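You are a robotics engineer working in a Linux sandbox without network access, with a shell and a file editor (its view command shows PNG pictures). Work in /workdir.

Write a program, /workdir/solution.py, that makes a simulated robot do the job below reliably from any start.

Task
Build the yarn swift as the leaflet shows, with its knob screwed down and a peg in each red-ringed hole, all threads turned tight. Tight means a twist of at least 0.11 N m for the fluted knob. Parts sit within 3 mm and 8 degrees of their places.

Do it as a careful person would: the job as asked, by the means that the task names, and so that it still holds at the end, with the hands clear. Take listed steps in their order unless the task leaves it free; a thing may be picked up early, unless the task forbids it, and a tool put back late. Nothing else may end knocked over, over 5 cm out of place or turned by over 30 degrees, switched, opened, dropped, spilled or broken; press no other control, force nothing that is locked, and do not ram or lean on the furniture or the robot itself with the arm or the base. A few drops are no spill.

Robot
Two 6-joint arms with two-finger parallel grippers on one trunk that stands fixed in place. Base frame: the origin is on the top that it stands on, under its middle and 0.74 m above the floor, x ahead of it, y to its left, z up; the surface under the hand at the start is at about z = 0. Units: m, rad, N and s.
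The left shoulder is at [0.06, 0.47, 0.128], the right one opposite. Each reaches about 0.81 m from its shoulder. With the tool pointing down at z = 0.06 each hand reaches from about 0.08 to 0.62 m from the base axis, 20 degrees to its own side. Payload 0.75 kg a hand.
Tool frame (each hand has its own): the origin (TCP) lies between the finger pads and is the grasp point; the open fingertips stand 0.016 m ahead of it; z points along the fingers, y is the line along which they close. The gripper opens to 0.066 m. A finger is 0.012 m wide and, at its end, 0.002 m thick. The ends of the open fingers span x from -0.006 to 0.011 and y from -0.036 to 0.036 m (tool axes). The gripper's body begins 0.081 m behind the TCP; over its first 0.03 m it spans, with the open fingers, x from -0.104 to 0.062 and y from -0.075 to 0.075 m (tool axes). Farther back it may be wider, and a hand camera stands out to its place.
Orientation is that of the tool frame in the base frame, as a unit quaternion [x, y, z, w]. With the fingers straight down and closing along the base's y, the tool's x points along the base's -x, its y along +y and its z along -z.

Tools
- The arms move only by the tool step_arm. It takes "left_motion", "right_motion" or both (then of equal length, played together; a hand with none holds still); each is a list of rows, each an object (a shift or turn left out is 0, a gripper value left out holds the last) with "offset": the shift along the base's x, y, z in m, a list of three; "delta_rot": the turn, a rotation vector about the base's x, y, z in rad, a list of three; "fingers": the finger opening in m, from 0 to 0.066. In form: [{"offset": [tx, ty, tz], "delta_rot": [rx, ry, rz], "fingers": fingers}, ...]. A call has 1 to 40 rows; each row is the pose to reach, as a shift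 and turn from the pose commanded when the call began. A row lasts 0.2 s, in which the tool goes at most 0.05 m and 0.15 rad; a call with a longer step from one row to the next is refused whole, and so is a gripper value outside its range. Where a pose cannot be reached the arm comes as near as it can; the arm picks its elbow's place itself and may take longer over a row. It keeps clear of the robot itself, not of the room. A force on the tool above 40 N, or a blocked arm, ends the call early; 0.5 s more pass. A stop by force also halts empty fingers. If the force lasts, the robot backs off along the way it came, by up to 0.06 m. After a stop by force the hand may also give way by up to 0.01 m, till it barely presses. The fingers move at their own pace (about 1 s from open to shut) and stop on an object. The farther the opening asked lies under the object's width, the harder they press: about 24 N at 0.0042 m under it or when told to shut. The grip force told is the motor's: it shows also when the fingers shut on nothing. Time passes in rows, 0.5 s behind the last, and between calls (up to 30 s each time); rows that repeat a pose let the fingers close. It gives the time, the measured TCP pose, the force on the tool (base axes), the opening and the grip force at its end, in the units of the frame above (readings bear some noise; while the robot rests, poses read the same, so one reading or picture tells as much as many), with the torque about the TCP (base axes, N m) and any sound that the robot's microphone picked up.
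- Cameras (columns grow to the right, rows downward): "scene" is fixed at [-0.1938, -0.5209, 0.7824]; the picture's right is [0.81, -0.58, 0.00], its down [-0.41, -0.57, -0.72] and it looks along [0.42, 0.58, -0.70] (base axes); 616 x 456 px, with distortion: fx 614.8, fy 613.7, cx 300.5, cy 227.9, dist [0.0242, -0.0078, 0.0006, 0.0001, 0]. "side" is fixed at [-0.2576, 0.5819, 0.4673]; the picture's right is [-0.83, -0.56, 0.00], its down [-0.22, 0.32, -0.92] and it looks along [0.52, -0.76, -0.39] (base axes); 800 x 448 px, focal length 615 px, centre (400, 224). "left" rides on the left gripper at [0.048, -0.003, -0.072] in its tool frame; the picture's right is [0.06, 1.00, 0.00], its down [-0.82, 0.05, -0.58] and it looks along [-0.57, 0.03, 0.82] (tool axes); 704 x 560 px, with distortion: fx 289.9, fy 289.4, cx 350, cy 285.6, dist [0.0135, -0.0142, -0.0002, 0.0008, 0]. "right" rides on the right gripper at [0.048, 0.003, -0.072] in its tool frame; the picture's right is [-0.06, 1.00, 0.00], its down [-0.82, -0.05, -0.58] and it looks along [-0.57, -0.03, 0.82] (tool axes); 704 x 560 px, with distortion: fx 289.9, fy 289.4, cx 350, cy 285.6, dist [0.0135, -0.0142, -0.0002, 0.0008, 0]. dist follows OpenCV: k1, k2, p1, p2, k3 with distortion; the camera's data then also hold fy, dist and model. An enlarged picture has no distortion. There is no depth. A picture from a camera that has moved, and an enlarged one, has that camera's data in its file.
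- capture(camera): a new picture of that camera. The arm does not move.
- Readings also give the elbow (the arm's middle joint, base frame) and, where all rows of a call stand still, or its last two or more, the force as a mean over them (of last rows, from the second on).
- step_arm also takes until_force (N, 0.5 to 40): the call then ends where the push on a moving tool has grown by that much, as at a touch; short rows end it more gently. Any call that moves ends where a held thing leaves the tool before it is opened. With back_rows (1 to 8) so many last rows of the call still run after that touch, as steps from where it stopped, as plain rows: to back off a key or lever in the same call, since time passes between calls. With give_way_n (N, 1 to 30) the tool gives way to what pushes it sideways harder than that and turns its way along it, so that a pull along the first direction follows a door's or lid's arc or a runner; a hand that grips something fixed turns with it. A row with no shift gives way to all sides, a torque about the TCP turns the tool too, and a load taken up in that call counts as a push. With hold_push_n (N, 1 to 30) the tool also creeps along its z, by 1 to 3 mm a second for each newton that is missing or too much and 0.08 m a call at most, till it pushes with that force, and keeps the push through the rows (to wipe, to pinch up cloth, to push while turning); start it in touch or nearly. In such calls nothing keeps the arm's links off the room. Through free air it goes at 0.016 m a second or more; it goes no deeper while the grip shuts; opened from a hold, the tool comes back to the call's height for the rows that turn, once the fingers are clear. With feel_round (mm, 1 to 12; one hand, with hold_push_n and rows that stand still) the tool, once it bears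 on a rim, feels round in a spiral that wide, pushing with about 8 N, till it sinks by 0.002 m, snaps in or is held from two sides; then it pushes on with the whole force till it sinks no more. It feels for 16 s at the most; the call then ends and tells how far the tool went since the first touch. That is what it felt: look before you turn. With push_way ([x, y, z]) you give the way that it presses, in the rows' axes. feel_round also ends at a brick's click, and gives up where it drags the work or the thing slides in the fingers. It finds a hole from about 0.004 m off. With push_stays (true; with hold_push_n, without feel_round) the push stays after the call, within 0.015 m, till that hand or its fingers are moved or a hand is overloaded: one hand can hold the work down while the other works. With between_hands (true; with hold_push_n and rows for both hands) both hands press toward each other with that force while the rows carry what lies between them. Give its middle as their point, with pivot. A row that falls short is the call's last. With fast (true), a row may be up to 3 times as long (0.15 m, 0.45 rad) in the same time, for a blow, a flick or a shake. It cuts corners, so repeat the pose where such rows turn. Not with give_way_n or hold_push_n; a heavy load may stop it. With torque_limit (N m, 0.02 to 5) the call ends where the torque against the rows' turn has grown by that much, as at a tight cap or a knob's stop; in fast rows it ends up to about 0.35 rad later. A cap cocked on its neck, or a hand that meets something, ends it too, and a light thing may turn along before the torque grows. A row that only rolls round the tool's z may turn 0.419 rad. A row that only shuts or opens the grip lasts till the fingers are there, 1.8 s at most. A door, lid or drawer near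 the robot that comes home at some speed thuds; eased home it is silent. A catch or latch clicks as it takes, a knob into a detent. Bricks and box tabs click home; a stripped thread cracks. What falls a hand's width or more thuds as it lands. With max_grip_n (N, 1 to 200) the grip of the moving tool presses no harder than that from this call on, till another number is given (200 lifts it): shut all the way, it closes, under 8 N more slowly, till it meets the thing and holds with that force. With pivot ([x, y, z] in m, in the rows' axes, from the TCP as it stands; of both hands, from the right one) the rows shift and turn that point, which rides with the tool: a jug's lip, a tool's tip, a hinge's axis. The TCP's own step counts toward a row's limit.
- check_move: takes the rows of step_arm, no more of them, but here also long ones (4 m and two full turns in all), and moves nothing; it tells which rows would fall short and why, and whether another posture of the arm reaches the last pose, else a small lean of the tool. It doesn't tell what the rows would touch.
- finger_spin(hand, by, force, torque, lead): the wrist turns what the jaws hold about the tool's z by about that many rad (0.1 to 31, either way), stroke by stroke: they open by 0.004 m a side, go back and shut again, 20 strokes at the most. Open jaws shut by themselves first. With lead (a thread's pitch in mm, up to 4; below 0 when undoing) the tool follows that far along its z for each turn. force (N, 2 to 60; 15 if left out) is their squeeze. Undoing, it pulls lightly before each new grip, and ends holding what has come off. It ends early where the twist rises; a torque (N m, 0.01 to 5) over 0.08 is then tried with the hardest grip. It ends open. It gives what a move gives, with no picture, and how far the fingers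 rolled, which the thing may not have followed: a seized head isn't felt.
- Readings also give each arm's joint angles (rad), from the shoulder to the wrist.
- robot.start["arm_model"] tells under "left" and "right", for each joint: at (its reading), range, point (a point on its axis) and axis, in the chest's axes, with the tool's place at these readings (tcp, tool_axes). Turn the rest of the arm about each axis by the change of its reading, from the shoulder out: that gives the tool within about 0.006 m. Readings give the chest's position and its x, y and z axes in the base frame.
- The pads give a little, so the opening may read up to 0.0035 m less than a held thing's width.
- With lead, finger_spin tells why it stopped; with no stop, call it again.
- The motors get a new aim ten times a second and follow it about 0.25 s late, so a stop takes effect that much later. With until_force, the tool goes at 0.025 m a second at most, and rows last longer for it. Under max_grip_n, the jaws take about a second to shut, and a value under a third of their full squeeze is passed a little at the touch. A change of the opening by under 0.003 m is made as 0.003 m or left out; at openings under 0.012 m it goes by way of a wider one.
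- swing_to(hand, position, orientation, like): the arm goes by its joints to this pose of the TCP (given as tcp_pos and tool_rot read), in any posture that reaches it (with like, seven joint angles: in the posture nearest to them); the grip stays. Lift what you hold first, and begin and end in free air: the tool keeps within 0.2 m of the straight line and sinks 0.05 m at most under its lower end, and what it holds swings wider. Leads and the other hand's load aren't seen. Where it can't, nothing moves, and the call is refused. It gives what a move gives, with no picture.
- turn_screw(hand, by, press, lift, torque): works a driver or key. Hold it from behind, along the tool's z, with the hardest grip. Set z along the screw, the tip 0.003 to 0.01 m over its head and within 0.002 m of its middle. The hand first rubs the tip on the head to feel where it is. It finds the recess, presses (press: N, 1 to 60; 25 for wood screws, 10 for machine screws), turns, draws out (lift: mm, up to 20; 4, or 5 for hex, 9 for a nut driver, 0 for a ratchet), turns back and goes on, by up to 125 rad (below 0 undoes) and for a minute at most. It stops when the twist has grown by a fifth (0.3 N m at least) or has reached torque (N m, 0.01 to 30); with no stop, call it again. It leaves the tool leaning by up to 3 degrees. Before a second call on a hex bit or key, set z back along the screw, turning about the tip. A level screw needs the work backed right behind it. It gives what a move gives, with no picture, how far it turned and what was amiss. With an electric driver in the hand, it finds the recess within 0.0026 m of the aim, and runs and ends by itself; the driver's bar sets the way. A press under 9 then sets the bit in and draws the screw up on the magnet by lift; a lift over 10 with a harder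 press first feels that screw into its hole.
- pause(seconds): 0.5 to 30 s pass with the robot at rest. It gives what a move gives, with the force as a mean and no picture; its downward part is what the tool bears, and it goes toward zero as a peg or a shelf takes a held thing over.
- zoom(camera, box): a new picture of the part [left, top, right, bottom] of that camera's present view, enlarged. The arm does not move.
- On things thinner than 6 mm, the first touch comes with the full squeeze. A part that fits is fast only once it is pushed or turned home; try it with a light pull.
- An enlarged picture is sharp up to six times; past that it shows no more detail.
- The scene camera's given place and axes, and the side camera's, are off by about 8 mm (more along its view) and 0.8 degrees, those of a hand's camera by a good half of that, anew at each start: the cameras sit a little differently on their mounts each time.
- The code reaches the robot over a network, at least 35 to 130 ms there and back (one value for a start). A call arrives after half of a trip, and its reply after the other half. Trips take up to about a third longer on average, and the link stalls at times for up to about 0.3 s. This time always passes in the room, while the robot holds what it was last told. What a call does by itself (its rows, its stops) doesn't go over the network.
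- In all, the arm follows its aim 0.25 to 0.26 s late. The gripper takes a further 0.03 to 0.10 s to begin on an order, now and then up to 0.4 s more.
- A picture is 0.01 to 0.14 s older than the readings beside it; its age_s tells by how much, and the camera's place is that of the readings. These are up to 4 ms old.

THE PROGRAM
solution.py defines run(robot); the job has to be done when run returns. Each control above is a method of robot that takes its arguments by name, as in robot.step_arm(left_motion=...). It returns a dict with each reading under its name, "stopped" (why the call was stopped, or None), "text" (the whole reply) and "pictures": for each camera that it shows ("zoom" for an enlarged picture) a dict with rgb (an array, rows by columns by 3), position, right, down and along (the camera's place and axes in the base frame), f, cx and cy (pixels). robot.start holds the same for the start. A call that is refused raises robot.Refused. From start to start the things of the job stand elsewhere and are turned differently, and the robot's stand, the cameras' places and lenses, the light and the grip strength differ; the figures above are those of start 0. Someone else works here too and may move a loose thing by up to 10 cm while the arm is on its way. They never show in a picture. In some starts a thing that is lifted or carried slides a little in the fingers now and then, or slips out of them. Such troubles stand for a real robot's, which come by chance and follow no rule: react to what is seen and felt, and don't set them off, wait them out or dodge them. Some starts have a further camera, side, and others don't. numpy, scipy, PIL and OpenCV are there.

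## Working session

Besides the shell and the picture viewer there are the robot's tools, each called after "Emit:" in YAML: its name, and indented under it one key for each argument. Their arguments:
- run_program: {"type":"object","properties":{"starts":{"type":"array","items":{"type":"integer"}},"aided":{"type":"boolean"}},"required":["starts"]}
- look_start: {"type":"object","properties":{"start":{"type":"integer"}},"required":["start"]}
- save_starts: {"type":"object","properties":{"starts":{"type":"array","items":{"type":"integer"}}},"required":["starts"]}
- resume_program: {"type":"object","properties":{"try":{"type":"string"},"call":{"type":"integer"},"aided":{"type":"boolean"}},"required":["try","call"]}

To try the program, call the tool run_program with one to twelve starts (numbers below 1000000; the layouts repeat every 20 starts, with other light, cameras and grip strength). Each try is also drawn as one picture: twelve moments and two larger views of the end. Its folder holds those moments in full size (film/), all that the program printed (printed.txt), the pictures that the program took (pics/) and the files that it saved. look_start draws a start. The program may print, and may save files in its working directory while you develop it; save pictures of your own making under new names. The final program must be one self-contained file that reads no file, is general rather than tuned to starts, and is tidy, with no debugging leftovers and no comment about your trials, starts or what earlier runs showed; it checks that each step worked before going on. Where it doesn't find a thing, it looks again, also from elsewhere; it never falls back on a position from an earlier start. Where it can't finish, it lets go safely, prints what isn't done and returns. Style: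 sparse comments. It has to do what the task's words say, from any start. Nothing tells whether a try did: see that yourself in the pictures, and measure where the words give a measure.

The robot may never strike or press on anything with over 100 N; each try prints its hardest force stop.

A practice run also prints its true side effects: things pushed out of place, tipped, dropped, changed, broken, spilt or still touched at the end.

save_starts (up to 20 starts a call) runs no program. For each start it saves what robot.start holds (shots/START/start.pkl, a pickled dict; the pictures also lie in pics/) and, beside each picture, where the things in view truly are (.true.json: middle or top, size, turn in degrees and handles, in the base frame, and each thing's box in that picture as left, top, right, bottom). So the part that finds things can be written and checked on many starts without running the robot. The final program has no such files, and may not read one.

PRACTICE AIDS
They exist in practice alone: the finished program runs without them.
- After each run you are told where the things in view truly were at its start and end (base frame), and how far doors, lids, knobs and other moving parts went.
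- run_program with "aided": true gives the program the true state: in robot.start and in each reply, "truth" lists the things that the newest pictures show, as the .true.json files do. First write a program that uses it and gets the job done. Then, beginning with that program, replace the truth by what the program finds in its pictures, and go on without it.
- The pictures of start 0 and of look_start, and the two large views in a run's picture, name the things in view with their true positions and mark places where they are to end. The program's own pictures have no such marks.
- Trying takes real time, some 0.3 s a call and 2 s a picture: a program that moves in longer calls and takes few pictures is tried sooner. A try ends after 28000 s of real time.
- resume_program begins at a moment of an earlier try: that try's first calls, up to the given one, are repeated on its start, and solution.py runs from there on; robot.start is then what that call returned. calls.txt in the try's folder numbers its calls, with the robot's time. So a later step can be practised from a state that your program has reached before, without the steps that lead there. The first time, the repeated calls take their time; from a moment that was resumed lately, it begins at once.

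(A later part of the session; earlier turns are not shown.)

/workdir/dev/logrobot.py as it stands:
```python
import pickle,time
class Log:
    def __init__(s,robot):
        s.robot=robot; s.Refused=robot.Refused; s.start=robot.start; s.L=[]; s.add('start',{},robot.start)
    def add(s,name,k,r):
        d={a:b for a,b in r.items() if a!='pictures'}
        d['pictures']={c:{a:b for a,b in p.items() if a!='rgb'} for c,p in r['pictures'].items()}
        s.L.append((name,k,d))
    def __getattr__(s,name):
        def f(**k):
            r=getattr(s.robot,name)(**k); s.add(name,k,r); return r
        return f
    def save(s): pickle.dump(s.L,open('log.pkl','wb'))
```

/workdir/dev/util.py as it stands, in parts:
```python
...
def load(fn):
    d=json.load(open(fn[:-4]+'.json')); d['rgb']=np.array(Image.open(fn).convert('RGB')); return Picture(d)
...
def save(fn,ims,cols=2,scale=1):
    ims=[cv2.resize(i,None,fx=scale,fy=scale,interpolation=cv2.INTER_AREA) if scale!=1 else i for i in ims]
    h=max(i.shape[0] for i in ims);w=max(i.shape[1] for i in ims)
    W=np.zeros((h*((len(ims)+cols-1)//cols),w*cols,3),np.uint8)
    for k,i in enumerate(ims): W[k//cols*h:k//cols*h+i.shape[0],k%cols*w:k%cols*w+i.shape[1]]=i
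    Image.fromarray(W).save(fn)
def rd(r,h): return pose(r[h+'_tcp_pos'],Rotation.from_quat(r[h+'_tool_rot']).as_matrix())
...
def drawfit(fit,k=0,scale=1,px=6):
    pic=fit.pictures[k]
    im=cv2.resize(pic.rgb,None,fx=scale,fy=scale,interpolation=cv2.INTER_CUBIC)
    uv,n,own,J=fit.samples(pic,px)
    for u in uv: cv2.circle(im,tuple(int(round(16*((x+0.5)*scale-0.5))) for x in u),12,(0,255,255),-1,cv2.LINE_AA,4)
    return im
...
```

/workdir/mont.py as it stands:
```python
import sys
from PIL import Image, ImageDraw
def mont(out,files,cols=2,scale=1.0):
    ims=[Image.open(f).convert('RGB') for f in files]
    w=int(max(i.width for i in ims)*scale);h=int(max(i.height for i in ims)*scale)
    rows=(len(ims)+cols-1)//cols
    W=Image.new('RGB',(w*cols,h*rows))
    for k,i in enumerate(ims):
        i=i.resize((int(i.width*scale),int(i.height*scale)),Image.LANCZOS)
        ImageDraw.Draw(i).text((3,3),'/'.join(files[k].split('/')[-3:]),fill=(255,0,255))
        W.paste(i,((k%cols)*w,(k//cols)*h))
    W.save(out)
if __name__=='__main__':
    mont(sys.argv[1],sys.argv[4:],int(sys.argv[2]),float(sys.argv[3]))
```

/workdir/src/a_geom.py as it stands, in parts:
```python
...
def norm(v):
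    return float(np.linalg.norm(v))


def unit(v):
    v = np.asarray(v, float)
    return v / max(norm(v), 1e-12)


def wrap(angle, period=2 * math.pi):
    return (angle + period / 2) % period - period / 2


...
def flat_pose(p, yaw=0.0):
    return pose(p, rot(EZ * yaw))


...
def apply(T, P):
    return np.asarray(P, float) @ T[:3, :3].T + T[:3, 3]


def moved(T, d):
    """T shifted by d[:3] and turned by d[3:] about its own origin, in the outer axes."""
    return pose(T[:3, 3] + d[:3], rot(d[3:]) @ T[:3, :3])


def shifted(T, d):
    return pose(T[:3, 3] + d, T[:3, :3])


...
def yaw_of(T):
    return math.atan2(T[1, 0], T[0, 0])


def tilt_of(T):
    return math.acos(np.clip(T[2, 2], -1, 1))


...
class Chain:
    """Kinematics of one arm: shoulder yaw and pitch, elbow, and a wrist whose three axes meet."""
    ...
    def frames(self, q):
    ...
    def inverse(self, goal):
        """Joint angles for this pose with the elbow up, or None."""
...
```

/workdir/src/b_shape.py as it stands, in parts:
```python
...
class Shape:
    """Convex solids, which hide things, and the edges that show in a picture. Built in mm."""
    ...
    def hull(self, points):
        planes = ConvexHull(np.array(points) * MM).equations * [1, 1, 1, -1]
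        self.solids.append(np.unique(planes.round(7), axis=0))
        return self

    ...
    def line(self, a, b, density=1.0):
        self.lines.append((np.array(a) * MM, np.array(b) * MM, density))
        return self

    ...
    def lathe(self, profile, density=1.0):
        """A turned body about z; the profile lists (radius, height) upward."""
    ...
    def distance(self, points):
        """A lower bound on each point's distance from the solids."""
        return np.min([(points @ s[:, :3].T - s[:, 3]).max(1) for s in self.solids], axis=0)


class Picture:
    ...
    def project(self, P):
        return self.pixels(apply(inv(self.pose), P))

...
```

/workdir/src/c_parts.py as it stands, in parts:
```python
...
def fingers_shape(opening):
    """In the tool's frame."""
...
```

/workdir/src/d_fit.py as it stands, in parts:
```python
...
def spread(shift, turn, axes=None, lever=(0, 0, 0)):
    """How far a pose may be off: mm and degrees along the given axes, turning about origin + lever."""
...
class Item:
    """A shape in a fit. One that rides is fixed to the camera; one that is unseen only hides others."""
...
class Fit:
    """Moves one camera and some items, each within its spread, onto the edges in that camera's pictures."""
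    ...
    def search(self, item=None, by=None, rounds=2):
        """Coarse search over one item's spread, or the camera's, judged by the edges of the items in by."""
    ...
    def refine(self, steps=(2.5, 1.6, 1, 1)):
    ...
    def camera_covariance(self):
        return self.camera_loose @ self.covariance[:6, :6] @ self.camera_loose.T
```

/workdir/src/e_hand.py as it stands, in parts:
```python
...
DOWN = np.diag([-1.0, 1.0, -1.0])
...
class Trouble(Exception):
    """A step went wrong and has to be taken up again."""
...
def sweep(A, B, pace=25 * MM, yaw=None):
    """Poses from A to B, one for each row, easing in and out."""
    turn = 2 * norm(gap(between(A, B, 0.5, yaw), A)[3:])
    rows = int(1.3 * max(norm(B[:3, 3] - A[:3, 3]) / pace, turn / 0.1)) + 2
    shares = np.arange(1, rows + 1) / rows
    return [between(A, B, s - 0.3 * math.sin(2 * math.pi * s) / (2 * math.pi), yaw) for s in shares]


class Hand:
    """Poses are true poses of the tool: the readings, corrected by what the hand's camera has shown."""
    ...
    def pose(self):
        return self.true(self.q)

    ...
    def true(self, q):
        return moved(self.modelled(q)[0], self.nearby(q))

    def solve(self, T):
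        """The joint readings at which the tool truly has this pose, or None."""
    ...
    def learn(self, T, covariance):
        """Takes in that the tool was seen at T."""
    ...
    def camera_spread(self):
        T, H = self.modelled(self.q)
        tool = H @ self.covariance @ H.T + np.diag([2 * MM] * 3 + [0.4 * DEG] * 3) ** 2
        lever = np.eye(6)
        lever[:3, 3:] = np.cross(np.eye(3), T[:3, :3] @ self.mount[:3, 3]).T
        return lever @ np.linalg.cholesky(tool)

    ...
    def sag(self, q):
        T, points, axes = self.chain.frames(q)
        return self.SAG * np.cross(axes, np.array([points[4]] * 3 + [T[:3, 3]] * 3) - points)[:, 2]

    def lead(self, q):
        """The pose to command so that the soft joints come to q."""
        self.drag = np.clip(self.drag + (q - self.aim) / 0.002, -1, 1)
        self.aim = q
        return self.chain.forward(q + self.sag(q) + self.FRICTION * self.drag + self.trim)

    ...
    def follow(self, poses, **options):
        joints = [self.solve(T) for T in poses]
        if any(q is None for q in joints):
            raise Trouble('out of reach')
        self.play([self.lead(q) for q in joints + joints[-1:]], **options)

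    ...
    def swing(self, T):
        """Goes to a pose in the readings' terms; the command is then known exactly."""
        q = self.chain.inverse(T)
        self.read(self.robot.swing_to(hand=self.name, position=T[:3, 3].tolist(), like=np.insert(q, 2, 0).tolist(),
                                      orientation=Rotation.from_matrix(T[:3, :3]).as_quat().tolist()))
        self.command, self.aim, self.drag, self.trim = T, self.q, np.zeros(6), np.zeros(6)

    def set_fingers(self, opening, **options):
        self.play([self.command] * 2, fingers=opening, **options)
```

```bash
cd /workdir; cat > dev/t3.py <<'E'
from util import *
from e_hand import Hand
run=sys.argv[1]
L=pickle.load(open(run+'/log.pkl','rb'))
for h in('left',):
    ch=Chain(L[0][2]['arm_model'][h],np.array([0,0,0.128])); n=0
    H=Hand.__new__(Hand); H.chain=ch
    for kind,k,r in L[1:]:
        if kind=='swing_to' and k['hand']==h: cmd=pose(k['position'],Rotation.from_quat(k['orientation']).as_matrix()); continue
        elif kind=='step_arm' and h+'_motion' in k:
            row=k[h+'_motion'][-1]; cmd=moved(cmd,np.r_[row['offset'],row['delta_rot']])
        else: continue
        q=ch.inverse(rd(r,h)); c=ch.inverse(cmd)
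        if n%28==0: ref=c
        if n<56: print(n%7,'cmd',((c-ref)*1000).round(1),'lag-sag',((c-q-H.sag(q))*1000).round(1))
        n+=1
E
cd dev; python t3.py ../runs/009_start2 | cut -c1-120
```

```text
0 cmd [0. 0. 0. 0. 0. 0.] lag-sag [ 3.3  5.1 -5.   1.7 -1.3 -8. ]
1 cmd [ 48.2  17.7  93.4  -9.5 -98.8  59.9] lag-sag [ 7.5  7.9 11.1 -3.1 -5.2  9.3]
2 cmd [  50.    17.2   95.    -9.8 -101.    60.5] lag-sag [3.6 6.6 5.4 1.7 1.7 3.3]
3 cmd [ 47.2  16.1  90.7  -6.3 -95.9  57.5] lag-sag [ 1.7  3.   8.2  0.8 -5.   1.9]
4 cmd [  45.1   12.9   92.1   -6.2 -100.2   55.7] lag-sag [-1.9  7.1  4.5  1.2  3.2 -1.3]
5 cmd [ 41.8  15.7  89.4  -5.9 -94.6  52.8] lag-sag [-2.9 10.7  3.7 -1.8  2.7 -1.4]
6 cmd [  41.8   22.5  120.1   -5.5 -132.1   49.6] lag-sag [-2.  10.4  7.1 -0.3 -2.9 -3.2]
0 cmd [ 15.1 -21.2   6.   -5.   -2.4  26. ] lag-sag [ -5.8 -12.  -13.6   2.    2.3  -6.7]
1 cmd [ 48.2  17.7  93.4  -9.3 -98.8  59.9] lag-sag [ 4.9  8.9  8.  -2.1 -1.2  6.6]
2 cmd [ 48.1  17.8  93.   -4.6 -98.4  46.9] lag-sag [ 1.2  7.7 10.8  4.8 -3.  -6. ]
3 cmd [ 45.3  17.2  94.5  -2.9 -99.1  47.3] lag-sag [ 2.6  6.6 12.5  4.4 -3.  -8.2]
4 cmd [ 45.4  16.2  96.1  -2.7 -99.3  45.8] lag-sag [ 1.   6.8  7.8  4.   0.1 -8.6]
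5 cmd [ 44.3  16.1  93.3  -2.9 -97.2  45.2] lag-sag [ 3.5  6.1 12.8  4.1 -3.2 -5.8]
6 cmd [  44.3   23.   123.9   -2.7 -134.7   44.4] lag-sag [ 2.8  9.1  6.6  2.1  0.5 -6. ]
0 cmd [  4.8 -46.7  42.4  -1.6 -12.7  15.3] lag-sag [ -4.4 -15.7  -3.7   1.8  -5.2  -5.1]
1 cmd [ 48.2  17.7  93.4  -8.3 -98.8  59.9] lag-sag [ 4.4  7.3  7.5 -0.1 -3.3  4.1]
2 cmd [ 47.9  17.2  92.8  -4.3 -99.1  46.1] lag-sag [ 5.7  8.8  7.7  0.7 -1.4 -3. ]
3 cmd [ 48.4  17.7  92.3  -5.7 -98.2  49.1] lag-sag [ 3.7  7.6  7.7  5.8 -1.  -8.3]
4 cmd [ 47.1  17.1  92.1  -2.6 -97.6  46.3] lag-sag [ 3.6  7.2 10.9  4.1 -4.9 -7.2]
5 cmd [  46.7   16.6   94.2   -2.8 -100.2   46.2] lag-sag [ 4.4  7.6  9.1  2.9 -0.  -5.9]
6 cmd [  46.7   23.5  124.9   -2.7 -137.6   45.5] lag-sag [ 4.   9.2  9.6  2.3 -4.  -6.1]
0 cmd [  60.3   89.3 -132.3   -8.7   40.8   74.7] lag-sag [ 5.6  4.7 -2.5 -2.9 -2.8  7.4]
1 cmd [ 37.6   0.7  93.4  -4.9 -98.8  46.9] lag-sag [-2.8 -9.5  2.2  0.9  2.2 -5. ]
2 cmd [ 42.9   9.2  84.3  -7.1 -96.3  53.4] lag-sag [ 0.3 -3.1  2.4  3.5 -1.6  0. ]
3 cmd [ 43.1   6.7  86.2  -4.3 -97.7  53.4] lag-sag [ 2.   0.3 -4.1 -0.4 -0.8  2.9]
4 cmd [ 44.5   8.9  81.4  -6.8 -97.2  55.8] lag-sag [-1.3 -4.1  1.1  2.7 -0.8 -0.6]
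5 cmd [ 42.2   5.8  84.6  -4.8 -97.2  53.4] lag-sag [ 1.7 -3.9  0.9  0.7  2.3  3.1]
6 cmd [  42.2   21.2  124.4   -4.4 -137.2   50.2] lag-sag [ 1.5  8.3  8.2 -3.5 -3.  -1. ]
0 cmd [0. 0. 0. 0. 0. 0.] lag-sag [ -4.8  -9.1 -10.5  -4.    4.8   9.9]
1 cmd [  37.9  -17.4  143.4   -5.9 -110.4   35. ] lag-sag [  8.2 -12.7  14.8  -8.   -8.5  13.8]
2 cmd [  40.1   -3.8  147.9  -10.3 -115.2   40.8] lag-sag [ 5.   7.7 12.9  0.3 -9.4  2.8]
3 cmd [  38.1   -1.7  147.3   -4.7 -116.9   33.2] lag-sag [ 1.8  9.6  6.5  3.4 -0.9  2.4]
4 cmd [  35.1    0.3  142.1   -1.1 -110.4   31.3] lag-sag [-1.1  4.  15.3 -1.4 -5.4  1.1]
5 cmd [  32.2   -3.8  148.1   -4.1 -112.7   30. ] lag-sag [-0.4  6.3  8.1 -3.1 -2.   2.7]
6 cmd [  32.1    4.7  177.6   -5.  -150.6   32.6] lag-sag [-0.1  4.8 12.6 -3.5 -4.6  7.6]
0 cmd [ 57.5 -44.5  60.1  -7.  -12.1  48.9] lag-sag [  6.4  -8.2 -14.3  -3.5   4.9  10.2]
1 cmd [  27.3   -0.4  143.4   -4.7 -110.4   22. ] lag-sag [-4.1 10.6  5.4  0.1  0.1 -2.8]
2 cmd [  27.7    0.4  142.1   -5.4 -109.5   36.3] lag-sag [-4.4 11.9  4.1 -4.4 -2.   7.7]
3 cmd [  28.     2.3  139.4   -7.2 -109.8   36.2] lag-sag [-4.2  8.   6.9 -0.  -1.   3.9]
4 cmd [  28.3    0.1  140.7   -4.6 -109.2   33.5] lag-sag [-4.2  7.3 10.5 -5.4 -4.1  5.2]
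5 cmd [  28.4   -1.1  143.6   -7.6 -111.2   33.6] lag-sag [-3.1  4.4 14.5 -5.2 -7.5  9.4]
6 cmd [  28.4    7.4  173.1   -8.5 -149.1   36.3] lag-sag [-3.3  6.2 15.  -4.1 -8.2  9.1]
0 cmd [ 98.6 -42.1  56.9 -12.7  -8.6  90.8] lag-sag [  5.6  -6.7 -14.4  -2.1   5.1   7.3]
1 cmd [  27.3   -0.4  143.4   -1.1 -110.4   22. ] lag-sag [-4.4  6.9  8.1  1.5 -2.5 -4.7]
2 cmd [  27.6   -0.9  143.    -6.2 -110.4   35.6] lag-sag [-4.3  9.2  4.3 -2.  -0.4  4.2]
3 cmd [  28.    -0.   139.9   -5.7 -108.9   33.6] lag-sag [-4.4  6.5  8.8 -3.1 -4.3  6.3]
4 cmd [  28.1   -1.6  142.1   -6.3 -111.2   34.4] lag-sag [-3.7 11.2  1.7 -5.9  7.5  8.2]
5 cmd [  28.7    1.2  137.8   -8.5 -103.7   36. ] lag-sag [-1.   9.6  6.8 -4.5 -2.1 11.4]
6 cmd [  28.7    9.7  167.3   -9.4 -141.6   38.7] lag-sag [-0.6  9.7 10.3 -3.3 -4.   9.6]
0 cmd [  4.7 -28.5  38.7   4.   -9.6  -7.6] lag-sag [ -4.3 -21.    3.4   4.8  -6.7  -8.8]
1 cmd [  37.9   -0.4  143.4   -5.9 -110.4   35. ] lag-sag [ 4.   8.4 11.2 -0.4 -3.9  1.6]
2 cmd [  32.6   -8.9  134.3   -3.5 -107.9   28.5] lag-sag [ 0.5 -1.3 -1.7  1.2 -0.8 -3.1]
3 cmd [  33.    -9.9  132.9   -2.5 -108.5   26. ] lag-sag [-0.7 -2.1 -3.4  0.3 -0.1 -0.8]
4 cmd [  32.   -10.8  131.3   -3.1 -108.2   27.3] lag-sag [ 1.3 -2.5  1.1 -0.1 -1.7  1.7]
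5 cmd [  33.5  -11.2  134.5   -3.5 -109.3   29.6] lag-sag [ 1.4  0.  -1.3 -1.7 -1.8  7.2]
6 cmd [  33.5    5.8  173.2   -5.5 -149.7   38.7] lag-sag [ 0.   7.5 11.8  0.9 -7.1  3.2]
```

```bash
cd /workdir; cat > solution.py <<'E'
import sys; sys.path[:0]=['/workdir/src','/workdir/dev']
from e_hand import *
from util import *
def run(robot):
    hands=[Hand(robot,n) for n in('left','right')]
    hands[1].swing(pose([0.3,-0.5,0.24],DOWN))
    h=hands[0]; side=Picture(robot.start['pictures']['side']); eye=side.pose[:3,3]
    p=np.array([0.33,0.33,0.2]); h.swing(pose(p,DOWN))
    az=math.atan2(*(eye-p)[1::-1]); ims=[]
    for k,(a,t) in enumerate(((0,0),(-90,0),(-180,0),(-90,-0.9))):
        R=rot(EZ*(az+a*DEG))@rot(EX*t)@DOWN
        if k==3: R=rot(EZ*(az-90*DEG))@rot(EX*0.9)@DOWN
        try: h.swing(pose(p+EZ*(0.06 if k==3 else 0),R))
        except Exception as e: print(k,e); continue
        if k==1: h.set_fingers(0.04)
        c=side.project(apply(h.pose,[0,0,-0.08])); w=side.f[0]*0.2/norm(eye-p)
        pic=Picture(robot.zoom(camera='side',box=[int(max(c[0]-w*1.3,0)),int(max(c[1]-w*0.73,0)),int(min(c[0]+w*1.3,799)),int(min(c[1]+w*0.73,447))])['pictures']['zoom'])
        pickle.dump((pic.rgb,pic.f,pic.centre,pic.pose,h.pose,h.width),open(f'g{k}.pkl','wb'))
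E
```

```text
(no output)
```

Emit:
run_program:
  starts: [1]

```text
start 1: the program ran to its end; ended at 11 s after 10 calls; force stops 0; side effects: none; picture: runs/010_start1/film.png
truly, at the start (base frame, m): swift base middle [0.35, 0.05, 0.044], turned -90.0 degrees; thick bearing washer middle [0.367, 0.236, 0.013], turned 152.0 degrees; brown swift arm middle [0.206, 0.037, 0.017], turned -102.0 degrees; pale swift arm middle [0.475, 0.05, 0.017], turned -90.0 degrees; skein peg middle [0.395, -0.18, 0.063], turned -90.0 degrees; skein peg middle [0.395, 0.28, 0.063], turned -90.0 degrees; skein peg middle [0.305, -0.18, 0.063], turned -90.0 degrees; skein peg middle [0.305, 0.28, 0.063], turned -90.0 degrees; fluted knob middle [0.411, -0.11, 0.02], turned 135.0 degrees; green felt board middle [0.36, 0.05, 0.013], turned -90.0 degrees; swift leaflet middle [0.63, 0.05, 0.133], turned -90.0 degrees
truly, at the end (base frame, m): swift base middle [0.35, 0.05, 0.044], turned -90.0 degrees; thick bearing washer middle [0.367, 0.236, 0.013], turned 152.0 degrees; brown swift arm middle [0.206, 0.037, 0.017], turned -102.0 degrees; pale swift arm middle [0.475, 0.05, 0.017], turned -90.0 degrees; skein peg middle [0.395, -0.18, 0.063], turned -90.0 degrees; skein peg middle [0.395, 0.28, 0.063], turned -90.0 degrees; skein peg middle [0.305, -0.18, 0.063], turned -90.0 degrees; skein peg middle [0.305, 0.28, 0.063], turned -90.0 degrees; fluted knob middle [0.411, -0.11, 0.02], turned 135.0 degrees; green felt board middle [0.36, 0.05, 0.013], turned -90.0 degrees; swift leaflet middle [0.63, 0.05, 0.133], turned -90.0 degrees
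3 it found no way there; nothing moved
```

```bash
cd /workdir; cat > dev/t4.py <<'E'
from util import *
ims=[]
for k in range(3):
    rgb,f,c,P,T,w=pickle.load(open(f'../runs/010_start1/g{k}.pkl','rb'))
    im=(255*(rgb/255.)**0.5).astype(np.uint8).copy()
    pr=lambda X:(lambda L:tuple(int(v) for v in L[:2]/L[2]*f+c))(apply(inv(P)@T,np.array(X)*MM))
    ax=1 if k!=1 else 0
    for a in range(-120,121,20):
        X=np.zeros(3);X[ax]=a; cv2.line(im,pr(X+[0,0,20]),pr(X+[0,0,-180]),(0,255,255) if a else (255,0,0),1); cv2.putText(im,str(a),pr(X+[0,0,28]),0,0.3,(255,0,0))
    for z in range(20,-181,-20):
        X=np.zeros(3);X[ax]=120; cv2.line(im,pr(-X+[0,0,z]),pr(X+[0,0,z]),(0,255,255) if z else (255,0,0),1); cv2.putText(im,str(z),pr(X+[0,0,z]),0,0.3,(255,0,0))
    ims.append(im)
save('../pics/grip.png',ims,2)
E
cd dev; python t4.py
```

```text
(no output)
```

View /workdir/pics/grip.png

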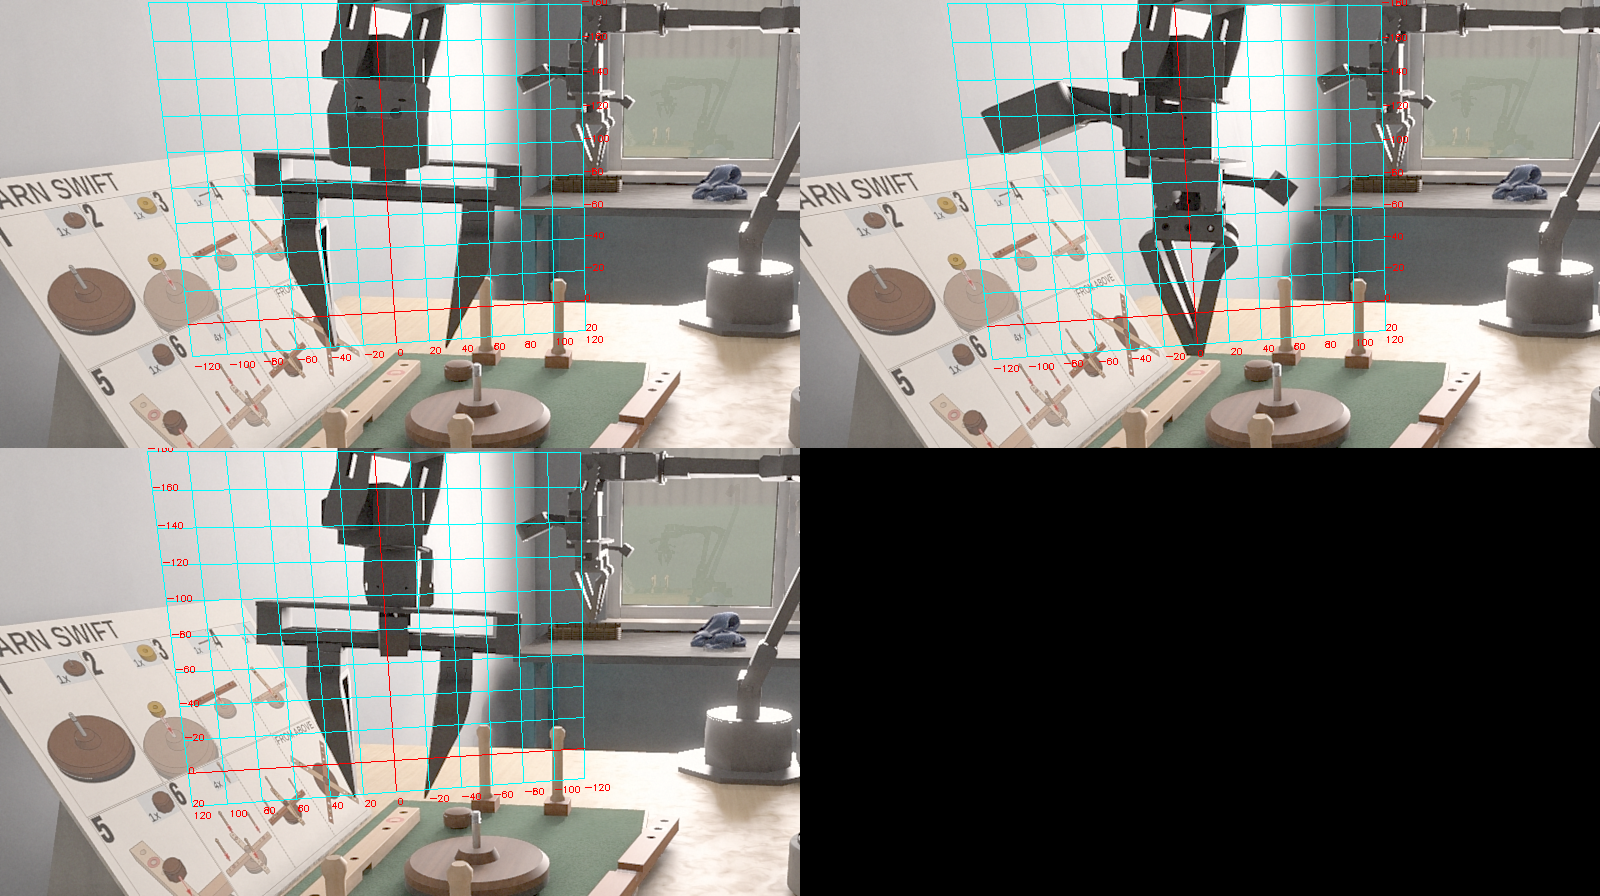

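```bash
cd /workdir/src; cat > f_bench.py <<'E'
from e_hand import *

# ---------------------------------------------------------------- what stands where

LEAFLET = Shape().hull([(x, y, z) for x, z in ((170, 0), (330, 270), (400, 270), (400, 0)) for y in (-290, 290)])
LEAFLET.box((350, -900, 0), (500, 900, 900), False)
STAND = Shape().lathe([(48, 0), (48, 85)]).box((-400, -30, 0), (25, 30, 700), False)
STAND.box((-60, 375, 0), (155, 565, 25), False).box((-60, -565, 0), (155, -375, 25), False)
STAND.box((0, 410, 0), (120, 530, 170), False).box((0, -530, 0), (120, -410, 170), False)
TABLE = Shape().box((-900, -900, -100), (900, 900, 0), False)


class Thing:
    def __init__(self, name, shape, height, width):
        self.name, self.shape, self.height, self.width = name, shape, height, width
        self.T, self.fitted, self.hand = None, False, None

    @property
    def is_bar(self):
        return self.shape in (BROWN, PALE)

    def play(self):
        """How far it may be from where it was last seen."""
        if self.hand:
            return spread((2.5, 0.6, 2), (1.5, 3, 1.5), self.hand.pose, self.hand.pose[:3, 3] - self.T[:3, 3])
        if self.shape is BOARD:
            return None
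        if self.shape is PEG:
            return spread((0.8, 0.8, 1 if self.fitted else 0.1), (1, 1, 0))
        if self.fitted:
            return spread((0.3, 0.3, 0.7), (0.7, 0.7, 2 * self.is_bar))
        if self.is_bar:
            return spread((2, 2, 0.7), (2, 0.3, 1), self.T)
        return spread((2, 2, 0.1), 0)


class Bench:
    def __init__(self, robot):
        self.robot = robot
        self.hands = [Hand(robot, 'left'), Hand(robot, 'right')]
        self.board = Thing('board', BOARD, FELT_Z, 0)
        self.base = Thing('base', BASE, SPINDLE_TOP, 140 * MM)
        self.washer = Thing('washer', WASHER, WASHER_HEIGHT, 30 * MM)
        self.brown = Thing('brown bar', BROWN, BAR_HEIGHT, 26 * MM)
        self.pale = Thing('pale bar', PALE, BAR_HEIGHT, 26 * MM)
        self.knob = Thing('knob', KNOB, KNOB_HEIGHT, 35 * MM)
        self.pegs = [Thing(f'peg {k + 1}', PEG, PEG_HEIGHT, 14 * MM) for k in range(4)]
        self.things = [self.board, self.base, self.washer, self.brown, self.pale, self.knob] + self.pegs

    def items(self):
        items = {thing: Item(thing.shape, thing.T, thing.play(), rides=thing.hand is not None)
                 for thing in self.things if thing.T is not None}
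        for thing, item in items.items():
            if thing.fitted and self.base in items:
                item.parent = items[self.base]
        return items

    def look(self, hand, *focus):
        """Fits the hand's picture: corrects the hand's pose, its hold and the things in view."""
        picture = hand.picture()
        if hand.held:
            hand.held.T = hand.pose @ hand.grip
        items = self.items()
        fingers = Item(fingers_shape(hand.width), hand.pose, rides=True, unseen=True)
        fit = Fit([picture], [*items.values(), fingers], hand.camera_spread())
        if hand.held:
            fit.search(items[hand.held])
        fit.search()
        for thing in focus:
            fit.search(items[thing])
        fit.refine()
        tool = fit.camera @ inv(hand.mount)
        lever = np.eye(6)
        lever[:3, 3:] = np.cross(np.eye(3), tool[:3, 3] - fit.camera[:3, 3]).T
        hand.learn(tool, lever @ fit.camera_covariance() @ lever.T)
        for thing, item in items.items():
            if item.support > 0.5 and item.seen > 20 or item.parent is not None:
                thing.T = item.T
        if hand.held:
            hand.grip = inv(tool) @ items[hand.held].T
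            hand.held.T = items[hand.held].T
        self.fit = fit
        return items

    def obstacles(self, *but):
        found = [(thing.shape, inv(thing.T)) for thing in self.things
                 if thing.T is not None and thing.hand is None and thing not in but]
        return found + [(LEAFLET, inv(self.board.T)), (STAND, np.eye(4))]
E
cat > g_plan.py <<'E'
from f_bench import *

# ---------------------------------------------------------------- planning grasps and ways

TIP = np.array([3, 0, 16]) * MM


def lattice(low, high, step=12):
    axes = [np.linspace(a, b, int(math.ceil((b - a) / step)) + 1) for a, b in zip(low, high)]
    return np.stack(np.meshgrid(*axes), -1).reshape(-1, 3) * MM


BODY = np.vstack([lattice((-24, -78, -75), (24, 78, -75)), lattice((-24, -78, -102), (24, 78, -102), 26),
                  lattice((30, -11, -88), (66, 11, -66)), lattice((-118, -28, -110), (-30, 28, -110), 15),
                  lattice((-118, -28, -148), (-118, 28, -148), 28), lattice((-40, -40, -230), (40, 40, -130), 50)])
FINGER = np.vstack([lattice((x0, y0, z), (x1, y1, z)) for x0, x1, y0, y1, z in (
    (-3, 9, 0, 2, 16), (-6, 11, 0, 7, 5), (-11, 13, 1, 13, -8), (-18, 17, 4, 20, -24), (-29, 28, 4, 26, -42),
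    (-24, 24, 5, 28, -60))])
HULLS = {WASHER: lattice((-12, -12, 0), (12, 12, 0)), KNOB: lattice((-14, -14, 0), (14, 14, 0), 14),
         PEG: np.vstack([lattice((0, 0, 0), (0, 0, 0)), lattice((-7, -7, 14), (7, 7, 100), 15)]),
         BROWN: lattice((-175, -13, 0), (175, 13, 0), 13), PALE: lattice((-175, -13, 0), (175, 13, 0), 13)}


def hand_points(opening):
    finger = FINGER + EY * opening / 2
    return np.vstack([BODY, finger, finger * [1, -1, 1]])


def clearance(points, obstacles):
    return min(shape.distance(apply(back, points)).min() for shape, back in obstacles)


def grips(thing):
    """Poses of the tool in the part's frame, each with a cost."""
    depth = {WASHER: 1.0, KNOB: 5.0, PEG: 68.0}.get(thing.shape, 3.0) * MM
    pad = min(thing.height - depth, 20 * MM) / 2
    shifts = {BROWN: (-27, 0, 27), PALE: (-38, -29, 29, 38)}.get(thing.shape, (0,))
    for tilt in (0, 10, 20, 30, 40, -10, -20, -30):
        R = rot(-EY * tilt * DEG) @ DOWN
        tip = depth + 5 * MM * abs(math.sin(tilt * DEG))
        for shift in shifts:
            p = np.array([shift * MM + (depth + pad - tip) * math.tan(tilt * DEG) * 0.7, 0, tip])
            yield pose(p - R @ TIP, R), (tilt / 25) ** 2 * (1 if tilt > 0 else 1.5) + (shift / 40) ** 2


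class Planner:
    def __init__(self, bench):
        self.bench = bench

    @staticmethod
    def opening(thing):
        return thing.width + (24 if thing.shape is PEG else 18) * MM

    @staticmethod
    def strain(hand, T, rise):
        """How awkward it is to reach this pose, and as much higher; inf if the arm cannot."""
        stretch = hand.chain.stretch(shifted(T, EZ * rise))
        if stretch > 0.592:
            return math.inf
        low, high = hand.solve(T), hand.solve(shifted(T, EZ * rise))
        if low is None or high is None or abs(low[5]) > 2.8:
            return math.inf
        return (max(stretch - 0.55, 0) / 0.025) ** 2 + (low[5] / 2.5) ** 2

    def crowding(self, T, opening, obstacles, rise):
        points = apply(T, hand_points(opening))
        if points[:, 2].min() < 0.5 * MM:
            return math.inf
        above = points[points[:, 2] > T[2, 3] + 15 * MM]
        free = min(clearance(above, obstacles), clearance(points, obstacles[1:]),
                   clearance(points + EZ * rise / 2, obstacles[1:]))
        return math.inf if free < 3 * MM else (max(16 * MM - free, 0) / (6 * MM)) ** 2

    def best(self, hand, poses, opening, obstacles, rise):
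        """The cheapest of these (tool pose, cost) pairs, as (cost, number)."""
        ranked = sorted((self.strain(hand, T, rise) + cost, k) for k, (T, cost) in enumerate(poses))
        best = (math.inf, None)
        for cost, k in ranked:
            if cost >= best[0]:
                break
            best = min(best, (cost + self.crowding(poses[k][0], opening, obstacles, rise), k), key=lambda b: b[0])
        return best

    @staticmethod
    def alike(thing):
        """Turns about the part's own z that leave it as it is."""
        count = 2 if thing.is_bar else 24
        return [flat_pose((0, 0, 0), 2 * math.pi * k / count) for k in range(count)]

    def transfer(self, thing, goals, rises):
        """The best (cost, hand, grip, pose to take it in, pose to leave it in); goals are (pose, cost) pairs."""
        obstacles, opening = self.bench.obstacles(thing), self.opening(thing)
        starts = [thing.T @ turn for turn in self.alike(thing)]
        goals = [(T @ turn, cost) for T, cost in goals for turn in self.alike(thing)]
        best = (math.inf,)
        for grip, cost in sorted(grips(thing), key=lambda pair: pair[1]):
            for hand in self.bench.hands:
                if cost >= best[0]:
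                    break
                take, i = self.best(hand, [(T @ grip, 0) for T in starts], opening, obstacles, rises[0])
                if cost + take >= best[0]:
                    continue
                leave, k = self.best(hand, [(T @ grip, c) for T, c in goals], thing.width + 10 * MM, obstacles, rises[1])
                if cost + take + leave < best[0]:
                    best = (cost + take + leave, hand, grip, starts[i], goals[k][0])
        return best

    def route(self, hand, goal):
        """Tool poses that lead clear of everything to the goal: up, across and down."""
        start, grip = hand.aimed, hand.grip if hand.held else np.eye(4)
        q0, q1 = hand.aim, hand.solve(goal)
        if q1 is None:
            raise Trouble('out of reach')
        points = hand_points(hand.width)
        if hand.held:
            points = np.vstack([points, apply(grip, HULLS[hand.held.shape])])
        obstacles = self.bench.obstacles() + [(TABLE, np.eye(4))]
        free = lambda T: clearance(apply(T, points), obstacles)
        ends = min(free(start), free(goal))
        turn = goal[:3, :3] @ start[:3, :3].T
        by_joints = (q1[0] - q0[0]) * hand.chain.axes[0, 2] + (q1[5] - q0[5]) * (hand.chain.frames(q0)[2][5, 2])
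        yaw = by_joints + wrap(math.atan2(turn[1, 0] - turn[0, 1], turn[0, 0] + turn[1, 1]) - by_joints)
        best = (-math.inf, None)
        for height in np.arange(min(start[2, 3], goal[2, 3]), 0.25, 0.015):
            A, B = (self.raised(hand, T, height) for T in (start, goal))
            across = [T @ inv(grip) for T in sweep(A @ grip, B @ grip, yaw=yaw)]
            joints = [hand.solve(T) for T in [A] + across]
            if any(q is None for q in joints) or np.abs(np.diff(joints, axis=0)).max() > 0.5:
                continue
            legs = [sweep(a, b, 20 * MM) if norm(gap(a, b)) > MM else [] for a, b in ((start, A), (B, goal))]
            margin = min(min(map(free, across)), min(map(free, legs[0] + legs[1]), default=1) + max(15 * MM - ends, 0))
            best = max(best, (margin, legs[0] + [A] + across + [B] + legs[1]), key=lambda b: b[0])
            if margin > 14 * MM:
                break
        if best[0] < min(5 * MM, ends - MM):
            raise Trouble('no free way')
        return best[1]

    @staticmethod
    def raised(hand, T, height):
        """T lifted to this height, and drawn toward the shoulder as far as the arm's reach demands."""
        if T[2, 3] >= height:
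            return T
        T = shifted(T, EZ * (height - T[2, 3]))
        reach = apply(T, hand.chain.wrist) - hand.chain.shoulder
        excess = norm(reach[:2]) - math.sqrt(0.59 ** 2 - reach[2] ** 2)
        return shifted(T, -unit(reach * [1, 1, 0]) * max(excess, 0))
E
cat > h_job.py <<'E'
from g_plan import *

# ---------------------------------------------------------------- the job


class Builder:
    def __init__(self, bench):
        self.bench, self.robot, self.planner = bench, bench.robot, Planner(bench)

    @staticmethod
    def parked(hand):
        return pose([0.28, 0.52 * hand.side, 0.23], DOWN)

    def travel(self, hand, T, **options):
        hand.trim = np.zeros(6)
        hand.follow(self.planner.route(hand, T), **options)

    def park(self, hand):
        self.travel(hand, hand.true(hand.chain.inverse(self.parked(hand))))
        hand.swing(self.parked(hand))

    def calibrate(self, hand):
        board = self.bench.board.T[:3, 3]
        for offset, turn in (((-0.04, 0.20), -0.9), ((-0.06, 0.09), -0.5)):
            p = np.array([board[0] + offset[0], hand.side * offset[1] + board[1] * 0.5, 0.21])
            self.travel(hand, pose(p, rot(EZ * turn * hand.side) @ rot(-EY * 0.25) @ DOWN))
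            self.bench.look(hand)

    def settle(self, hand, T, point, tolerance, tries=8):
        """Hops until the point, given in the tool's frame, rests over its place for T."""
        goal, up = hand.solve(T), hand.solve(shifted(T, EZ * 8 * MM))
        if goal is None or up is None:
            raise Trouble('out of reach')
        up = goal + np.where(up >= goal, 1, -1) * np.maximum(np.abs(up - goal), 0.012)
        for k in range(tries):
            error = apply(hand.pose, point) - apply(T, point)
            if norm(error[:2]) < tolerance * (1 + 0.1 * k) and abs(error[2]) < 2 * MM:
                return True
            if k:
                hand.trim += 0.5 * (goal - hand.q)
            rise = [hand.aim + (up - hand.aim) * s for s in (0.6, 1)]
            hand.play([hand.lead(q) for q in rise + [up + (goal - up) * s for s in (0.35, 0.65, 0.9, 1, 1)]])
        return False

    def take(self, hand, thing, grip, start):
        bench, opening = self.bench, self.planner.opening(thing)
        turn = inv(thing.T) @ start
        target = lambda: thing.T @ turn @ grip
        over = thing.T[2, 3] + thing.height + 10 * MM - apply(target(), TIP)[2]
        self.travel(hand, shifted(target(), EZ * (over + 25 * MM)), fingers=opening)
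        bench.look(hand, thing)
        hand.go(shifted(target(), EZ * over))
        bench.look(hand, thing)
        self.settle(hand, shifted(target(), EZ * over), TIP, 1.0 * MM)
        hand.go(target(), 6 * MM)
        self.level(hand, target())
        hand.set_fingers(0.0)
        thing.T = thing.T @ turn
        hand.held, hand.grip, thing.hand, thing.fitted = thing, inv(hand.pose) @ thing.T, hand, False
        print('took', thing.name, 'width %.1f' % (hand.width / MM), 'err', gap(hand.pose, thing.T @ grip)[:3] / MM)
        hand.go(shifted(hand.aimed, EZ * 25 * MM), 8 * MM)
        bench.look(hand)

    def level(self, hand, T):
        for _ in range(3):
            high = hand.pose[2, 3] - T[2, 3]
            if high < 0.8 * MM:
                return
            hand.go(shifted(hand.aimed, -EZ * min(high, 3 * MM)), 2 * MM)

    def hover(self, hand, goal, height, point):
        """Brings the held part this high over goal(), with its point right above its place."""
        for _ in range(5):
            T = shifted(goal(), EZ * height) @ inv(hand.grip)
            self.settle(hand, T, apply(hand.grip, point), 0.6 * MM)
            self.bench.look(hand)
            error = apply(hand.held.T, point) - apply(goal(), point) - EZ * height
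            print('hover', error / MM, gap(hand.held.T, goal())[3:] / DEG)
            if norm(error[:2]) < 0.9 * MM and abs(error[2]) < 2.5 * MM:
                return

    def release(self, hand):
        thing = hand.held
        thing.T = hand.pose @ hand.grip
        hand.set_fingers(thing.width + 10 * MM)
        hand.held = thing.hand = None
E
cat > ../dev/harness.py <<'E'
from util import *
from logrobot import Log
import h_job as J
from h_job import *
NAMES={'swift base':'base','thick bearing washer':'washer','brown swift arm':'brown','pale swift arm':'pale','fluted knob':'knob','green felt board':'board'}
def truth_world(b,things):
    for t in things:
        n=NAMES.get(t['name'])
        if n:
            th=getattr(b,n); c=np.array(t['centre']); yaw=t['yaw']*DEG
            if n=='board': th.T=flat_pose([c[0],c[1],0],wrap(yaw+90*DEG,math.pi))
            else: th.T=flat_pose([c[0],c[1],c[2]-th.height/2],yaw)
    for p,h in zip(b.pegs,HOLDERS): p.T=b.board.T@pose(h)
COUNT=[0]
def watch():
    old=Bench.look
    def look(self,hand,*focus,**k):
        before=hand.pose
        items=old(self,hand,*focus,**k); COUNT[0]+=1
        Image.fromarray(drawfit(self.fit)).save('look%03d.jpg'%COUNT[0],quality=85)
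        g=gap(hand.pose,before)
        print('look%d %s d=%.1fmm %.1fdeg'%(COUNT[0],hand.name[0],norm(g[:3])*1e3,norm(g[3:])/DEG),' '.join('%s:%.2f'%(t.name[:2]+t.name[-1],i.support) for t,i in items.items() if i.seen>15 or t.hand or t in focus))
        return items
    Bench.look=look
np.set_printoptions(precision=1,suppress=True,linewidth=200)
E
cd ..; cat > solution.py <<'E'
import sys; sys.path[:0]=['/workdir/src','/workdir/dev']
from harness import *
def run(robot):
    robot=Log(robot); watch()
    try: go(robot)
    finally: robot.save()
def go(robot):
    b=Bench(robot); truth_world(b,robot.start['truth']); B=Builder(b)
    for h in b.hands: h.swing(B.parked(h))
    for h in b.hands: B.calibrate(h); B.park(h)
    seat=lambda z,yaw=0: flat_pose(b.base.T[:3,3]+EZ*z,yaw)
    w=b.washer
    cost,h,grip,start,end=B.planner.transfer(w,[(seat(HUB_TOP),0)],(0.05,0.055))
    print(cost,h.name,tilt_of(grip@pose(R=DOWN))/DEG,yaw_of(start)/DEG,yaw_of(end)/DEG)
    B.take(h,w,grip,start)
    goal=lambda: seat(HUB_TOP,yaw_of(end))
    B.travel(h,shifted(goal(),EZ*0.051)@inv(h.grip)); b.look(h)
    B.hover(h,goal,0.040,np.zeros(3))
    for z in (0.030,0.002):
        h.go(shifted(goal(),EZ*z)@inv(h.grip),0.004); b.look(h); print(gap(w.T,goal())[:3]/MM,gap(w.T,goal())[3:]/DEG,h.force)
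    B.release(h); w.T=goal(); w.fitted=True
    h.go(shifted(h.aimed,EZ*0.05)); b.look(h)
    B.park(h); robot.capture(camera='scene')
E
```

```text
(no output)
```

Emit:
run_program:
  starts: [0]
  aided: true

```text
start 0: the program crashed; ended at 53 s after 23 calls; force stops 0; side effects: sw washer is still touched; picture: runs/011_start0/film.png
truly, at the start (base frame, m): swift base middle [0.25, 0.0, 0.044], turned -90.0 degrees; thick bearing washer middle [0.247, 0.104, 0.013], turned 97.0 degrees; brown swift arm middle [0.135, 0.0, 0.017], turned -90.0 degrees; pale swift arm middle [0.36, -0.042, 0.017], turned 93.0 degrees; skein peg middle [0.295, -0.23, 0.063], turned -90.0 degrees; skein peg middle [0.295, 0.23, 0.063], turned -90.0 degrees; skein peg middle [0.205, -0.23, 0.063], turned -90.0 degrees; skein peg middle [0.205, 0.23, 0.063], turned -90.0 degrees; fluted knob middle [0.285, -0.157, 0.02], turned 104.0 degrees; green felt board middle [0.26, 0.0, 0.013], turned -90.0 degrees; swift leaflet middle [0.53, 0.0, 0.133], turned -90.0 degrees
truly, at the end (base frame, m): swift base middle [0.25, 0.0, 0.044], turned -90.0 degrees; thick bearing washer middle [0.244, 0.103, 0.036], turned 96.0 degrees; brown swift arm middle [0.135, 0.0, 0.017], turned -90.0 degrees; pale swift arm middle [0.36, -0.042, 0.017], turned 93.0 degrees; skein peg middle [0.295, -0.23, 0.063], turned -90.0 degrees; skein peg middle [0.295, 0.23, 0.063], turned -90.0 degrees; skein peg middle [0.205, -0.23, 0.063], turned -90.0 degrees; skein peg middle [0.205, 0.23, 0.063], turned -90.0 degrees; fluted knob middle [0.285, -0.157, 0.02], turned 104.0 degrees; green felt board middle [0.26, 0.0, 0.013], turned -90.0 degrees; swift leaflet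 middle [0.53, 0.0, 0.133], turned -90.0 degrees
truly, parts that move: door lever turns from 0 (shut) to 40 (open) degrees: -0 at the start, -0 to -0 on the way, -0 at the end
look1 l d=4.7mm 3.0deg bod:0.97 bae:0.91 war:0.95 brr:0.95 par:0.96 knb:0.70 pe2:0.90 pe4:0.96
look2 l d=3.1mm 0.3deg bod:0.90 bae:0.92 war:0.90 brr:0.97 par:0.97 pe2:0.93
look3 r d=3.8mm 2.3deg bod:0.86 bae:0.85 brr:0.89 par:0.94 knb:0.72 pe2:0.89 pe3:0.83 pe4:0.82
look4 r d=3.4mm 0.3deg bod:0.82 bae:0.89 war:0.93 brr:0.97 par:0.96 knb:0.84 pe4:0.83
3.9147677102083485 left 0.0 -83.00000000003419 -90.00000000000001
look5 l d=0.7mm 0.2deg bod:0.82 bae:0.92 war:0.94 brr:0.95 knb:0.87
look6 l d=2.9mm 0.2deg bod:0.78 bae:0.91 war:0.00
took washer width 29.0 err [-0.9  1.1 -0.3]
look7 l d=2.1mm 0.2deg bod:0.74 bae:0.85 war:0.00
Traceback (most recent call last):
  File "solution.py", line 5, in run
    try: go(robot)
         ~~^^^^^^^
  File "solution.py", line 17, in go
    B.travel(h,shifted(goal(),EZ*0.051)@inv(h.grip)); b.look(h)
    ~~~~~~~~^^^^^^^^^^^^^^^^^^^^^^^^^^^^^^^^^^^^^^^^
  File "/workdir/src/h_job.py", line 16, in travel
    hand.follow(self.planner.route(hand, T), **options)
                ~~~~~~~~~~~~~~~~~~^^^^^^^^^
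  File "/workdir/src/g_plan.py", line 113, in route
    raise Trouble('out of reach')
e_hand.Trouble: out of reach
```

```bash
cd /workdir; python mont.py pics/m.png 2 1 runs/011_start0/look00{2,5,6,7}.jpg
```

```text
(no output)
```

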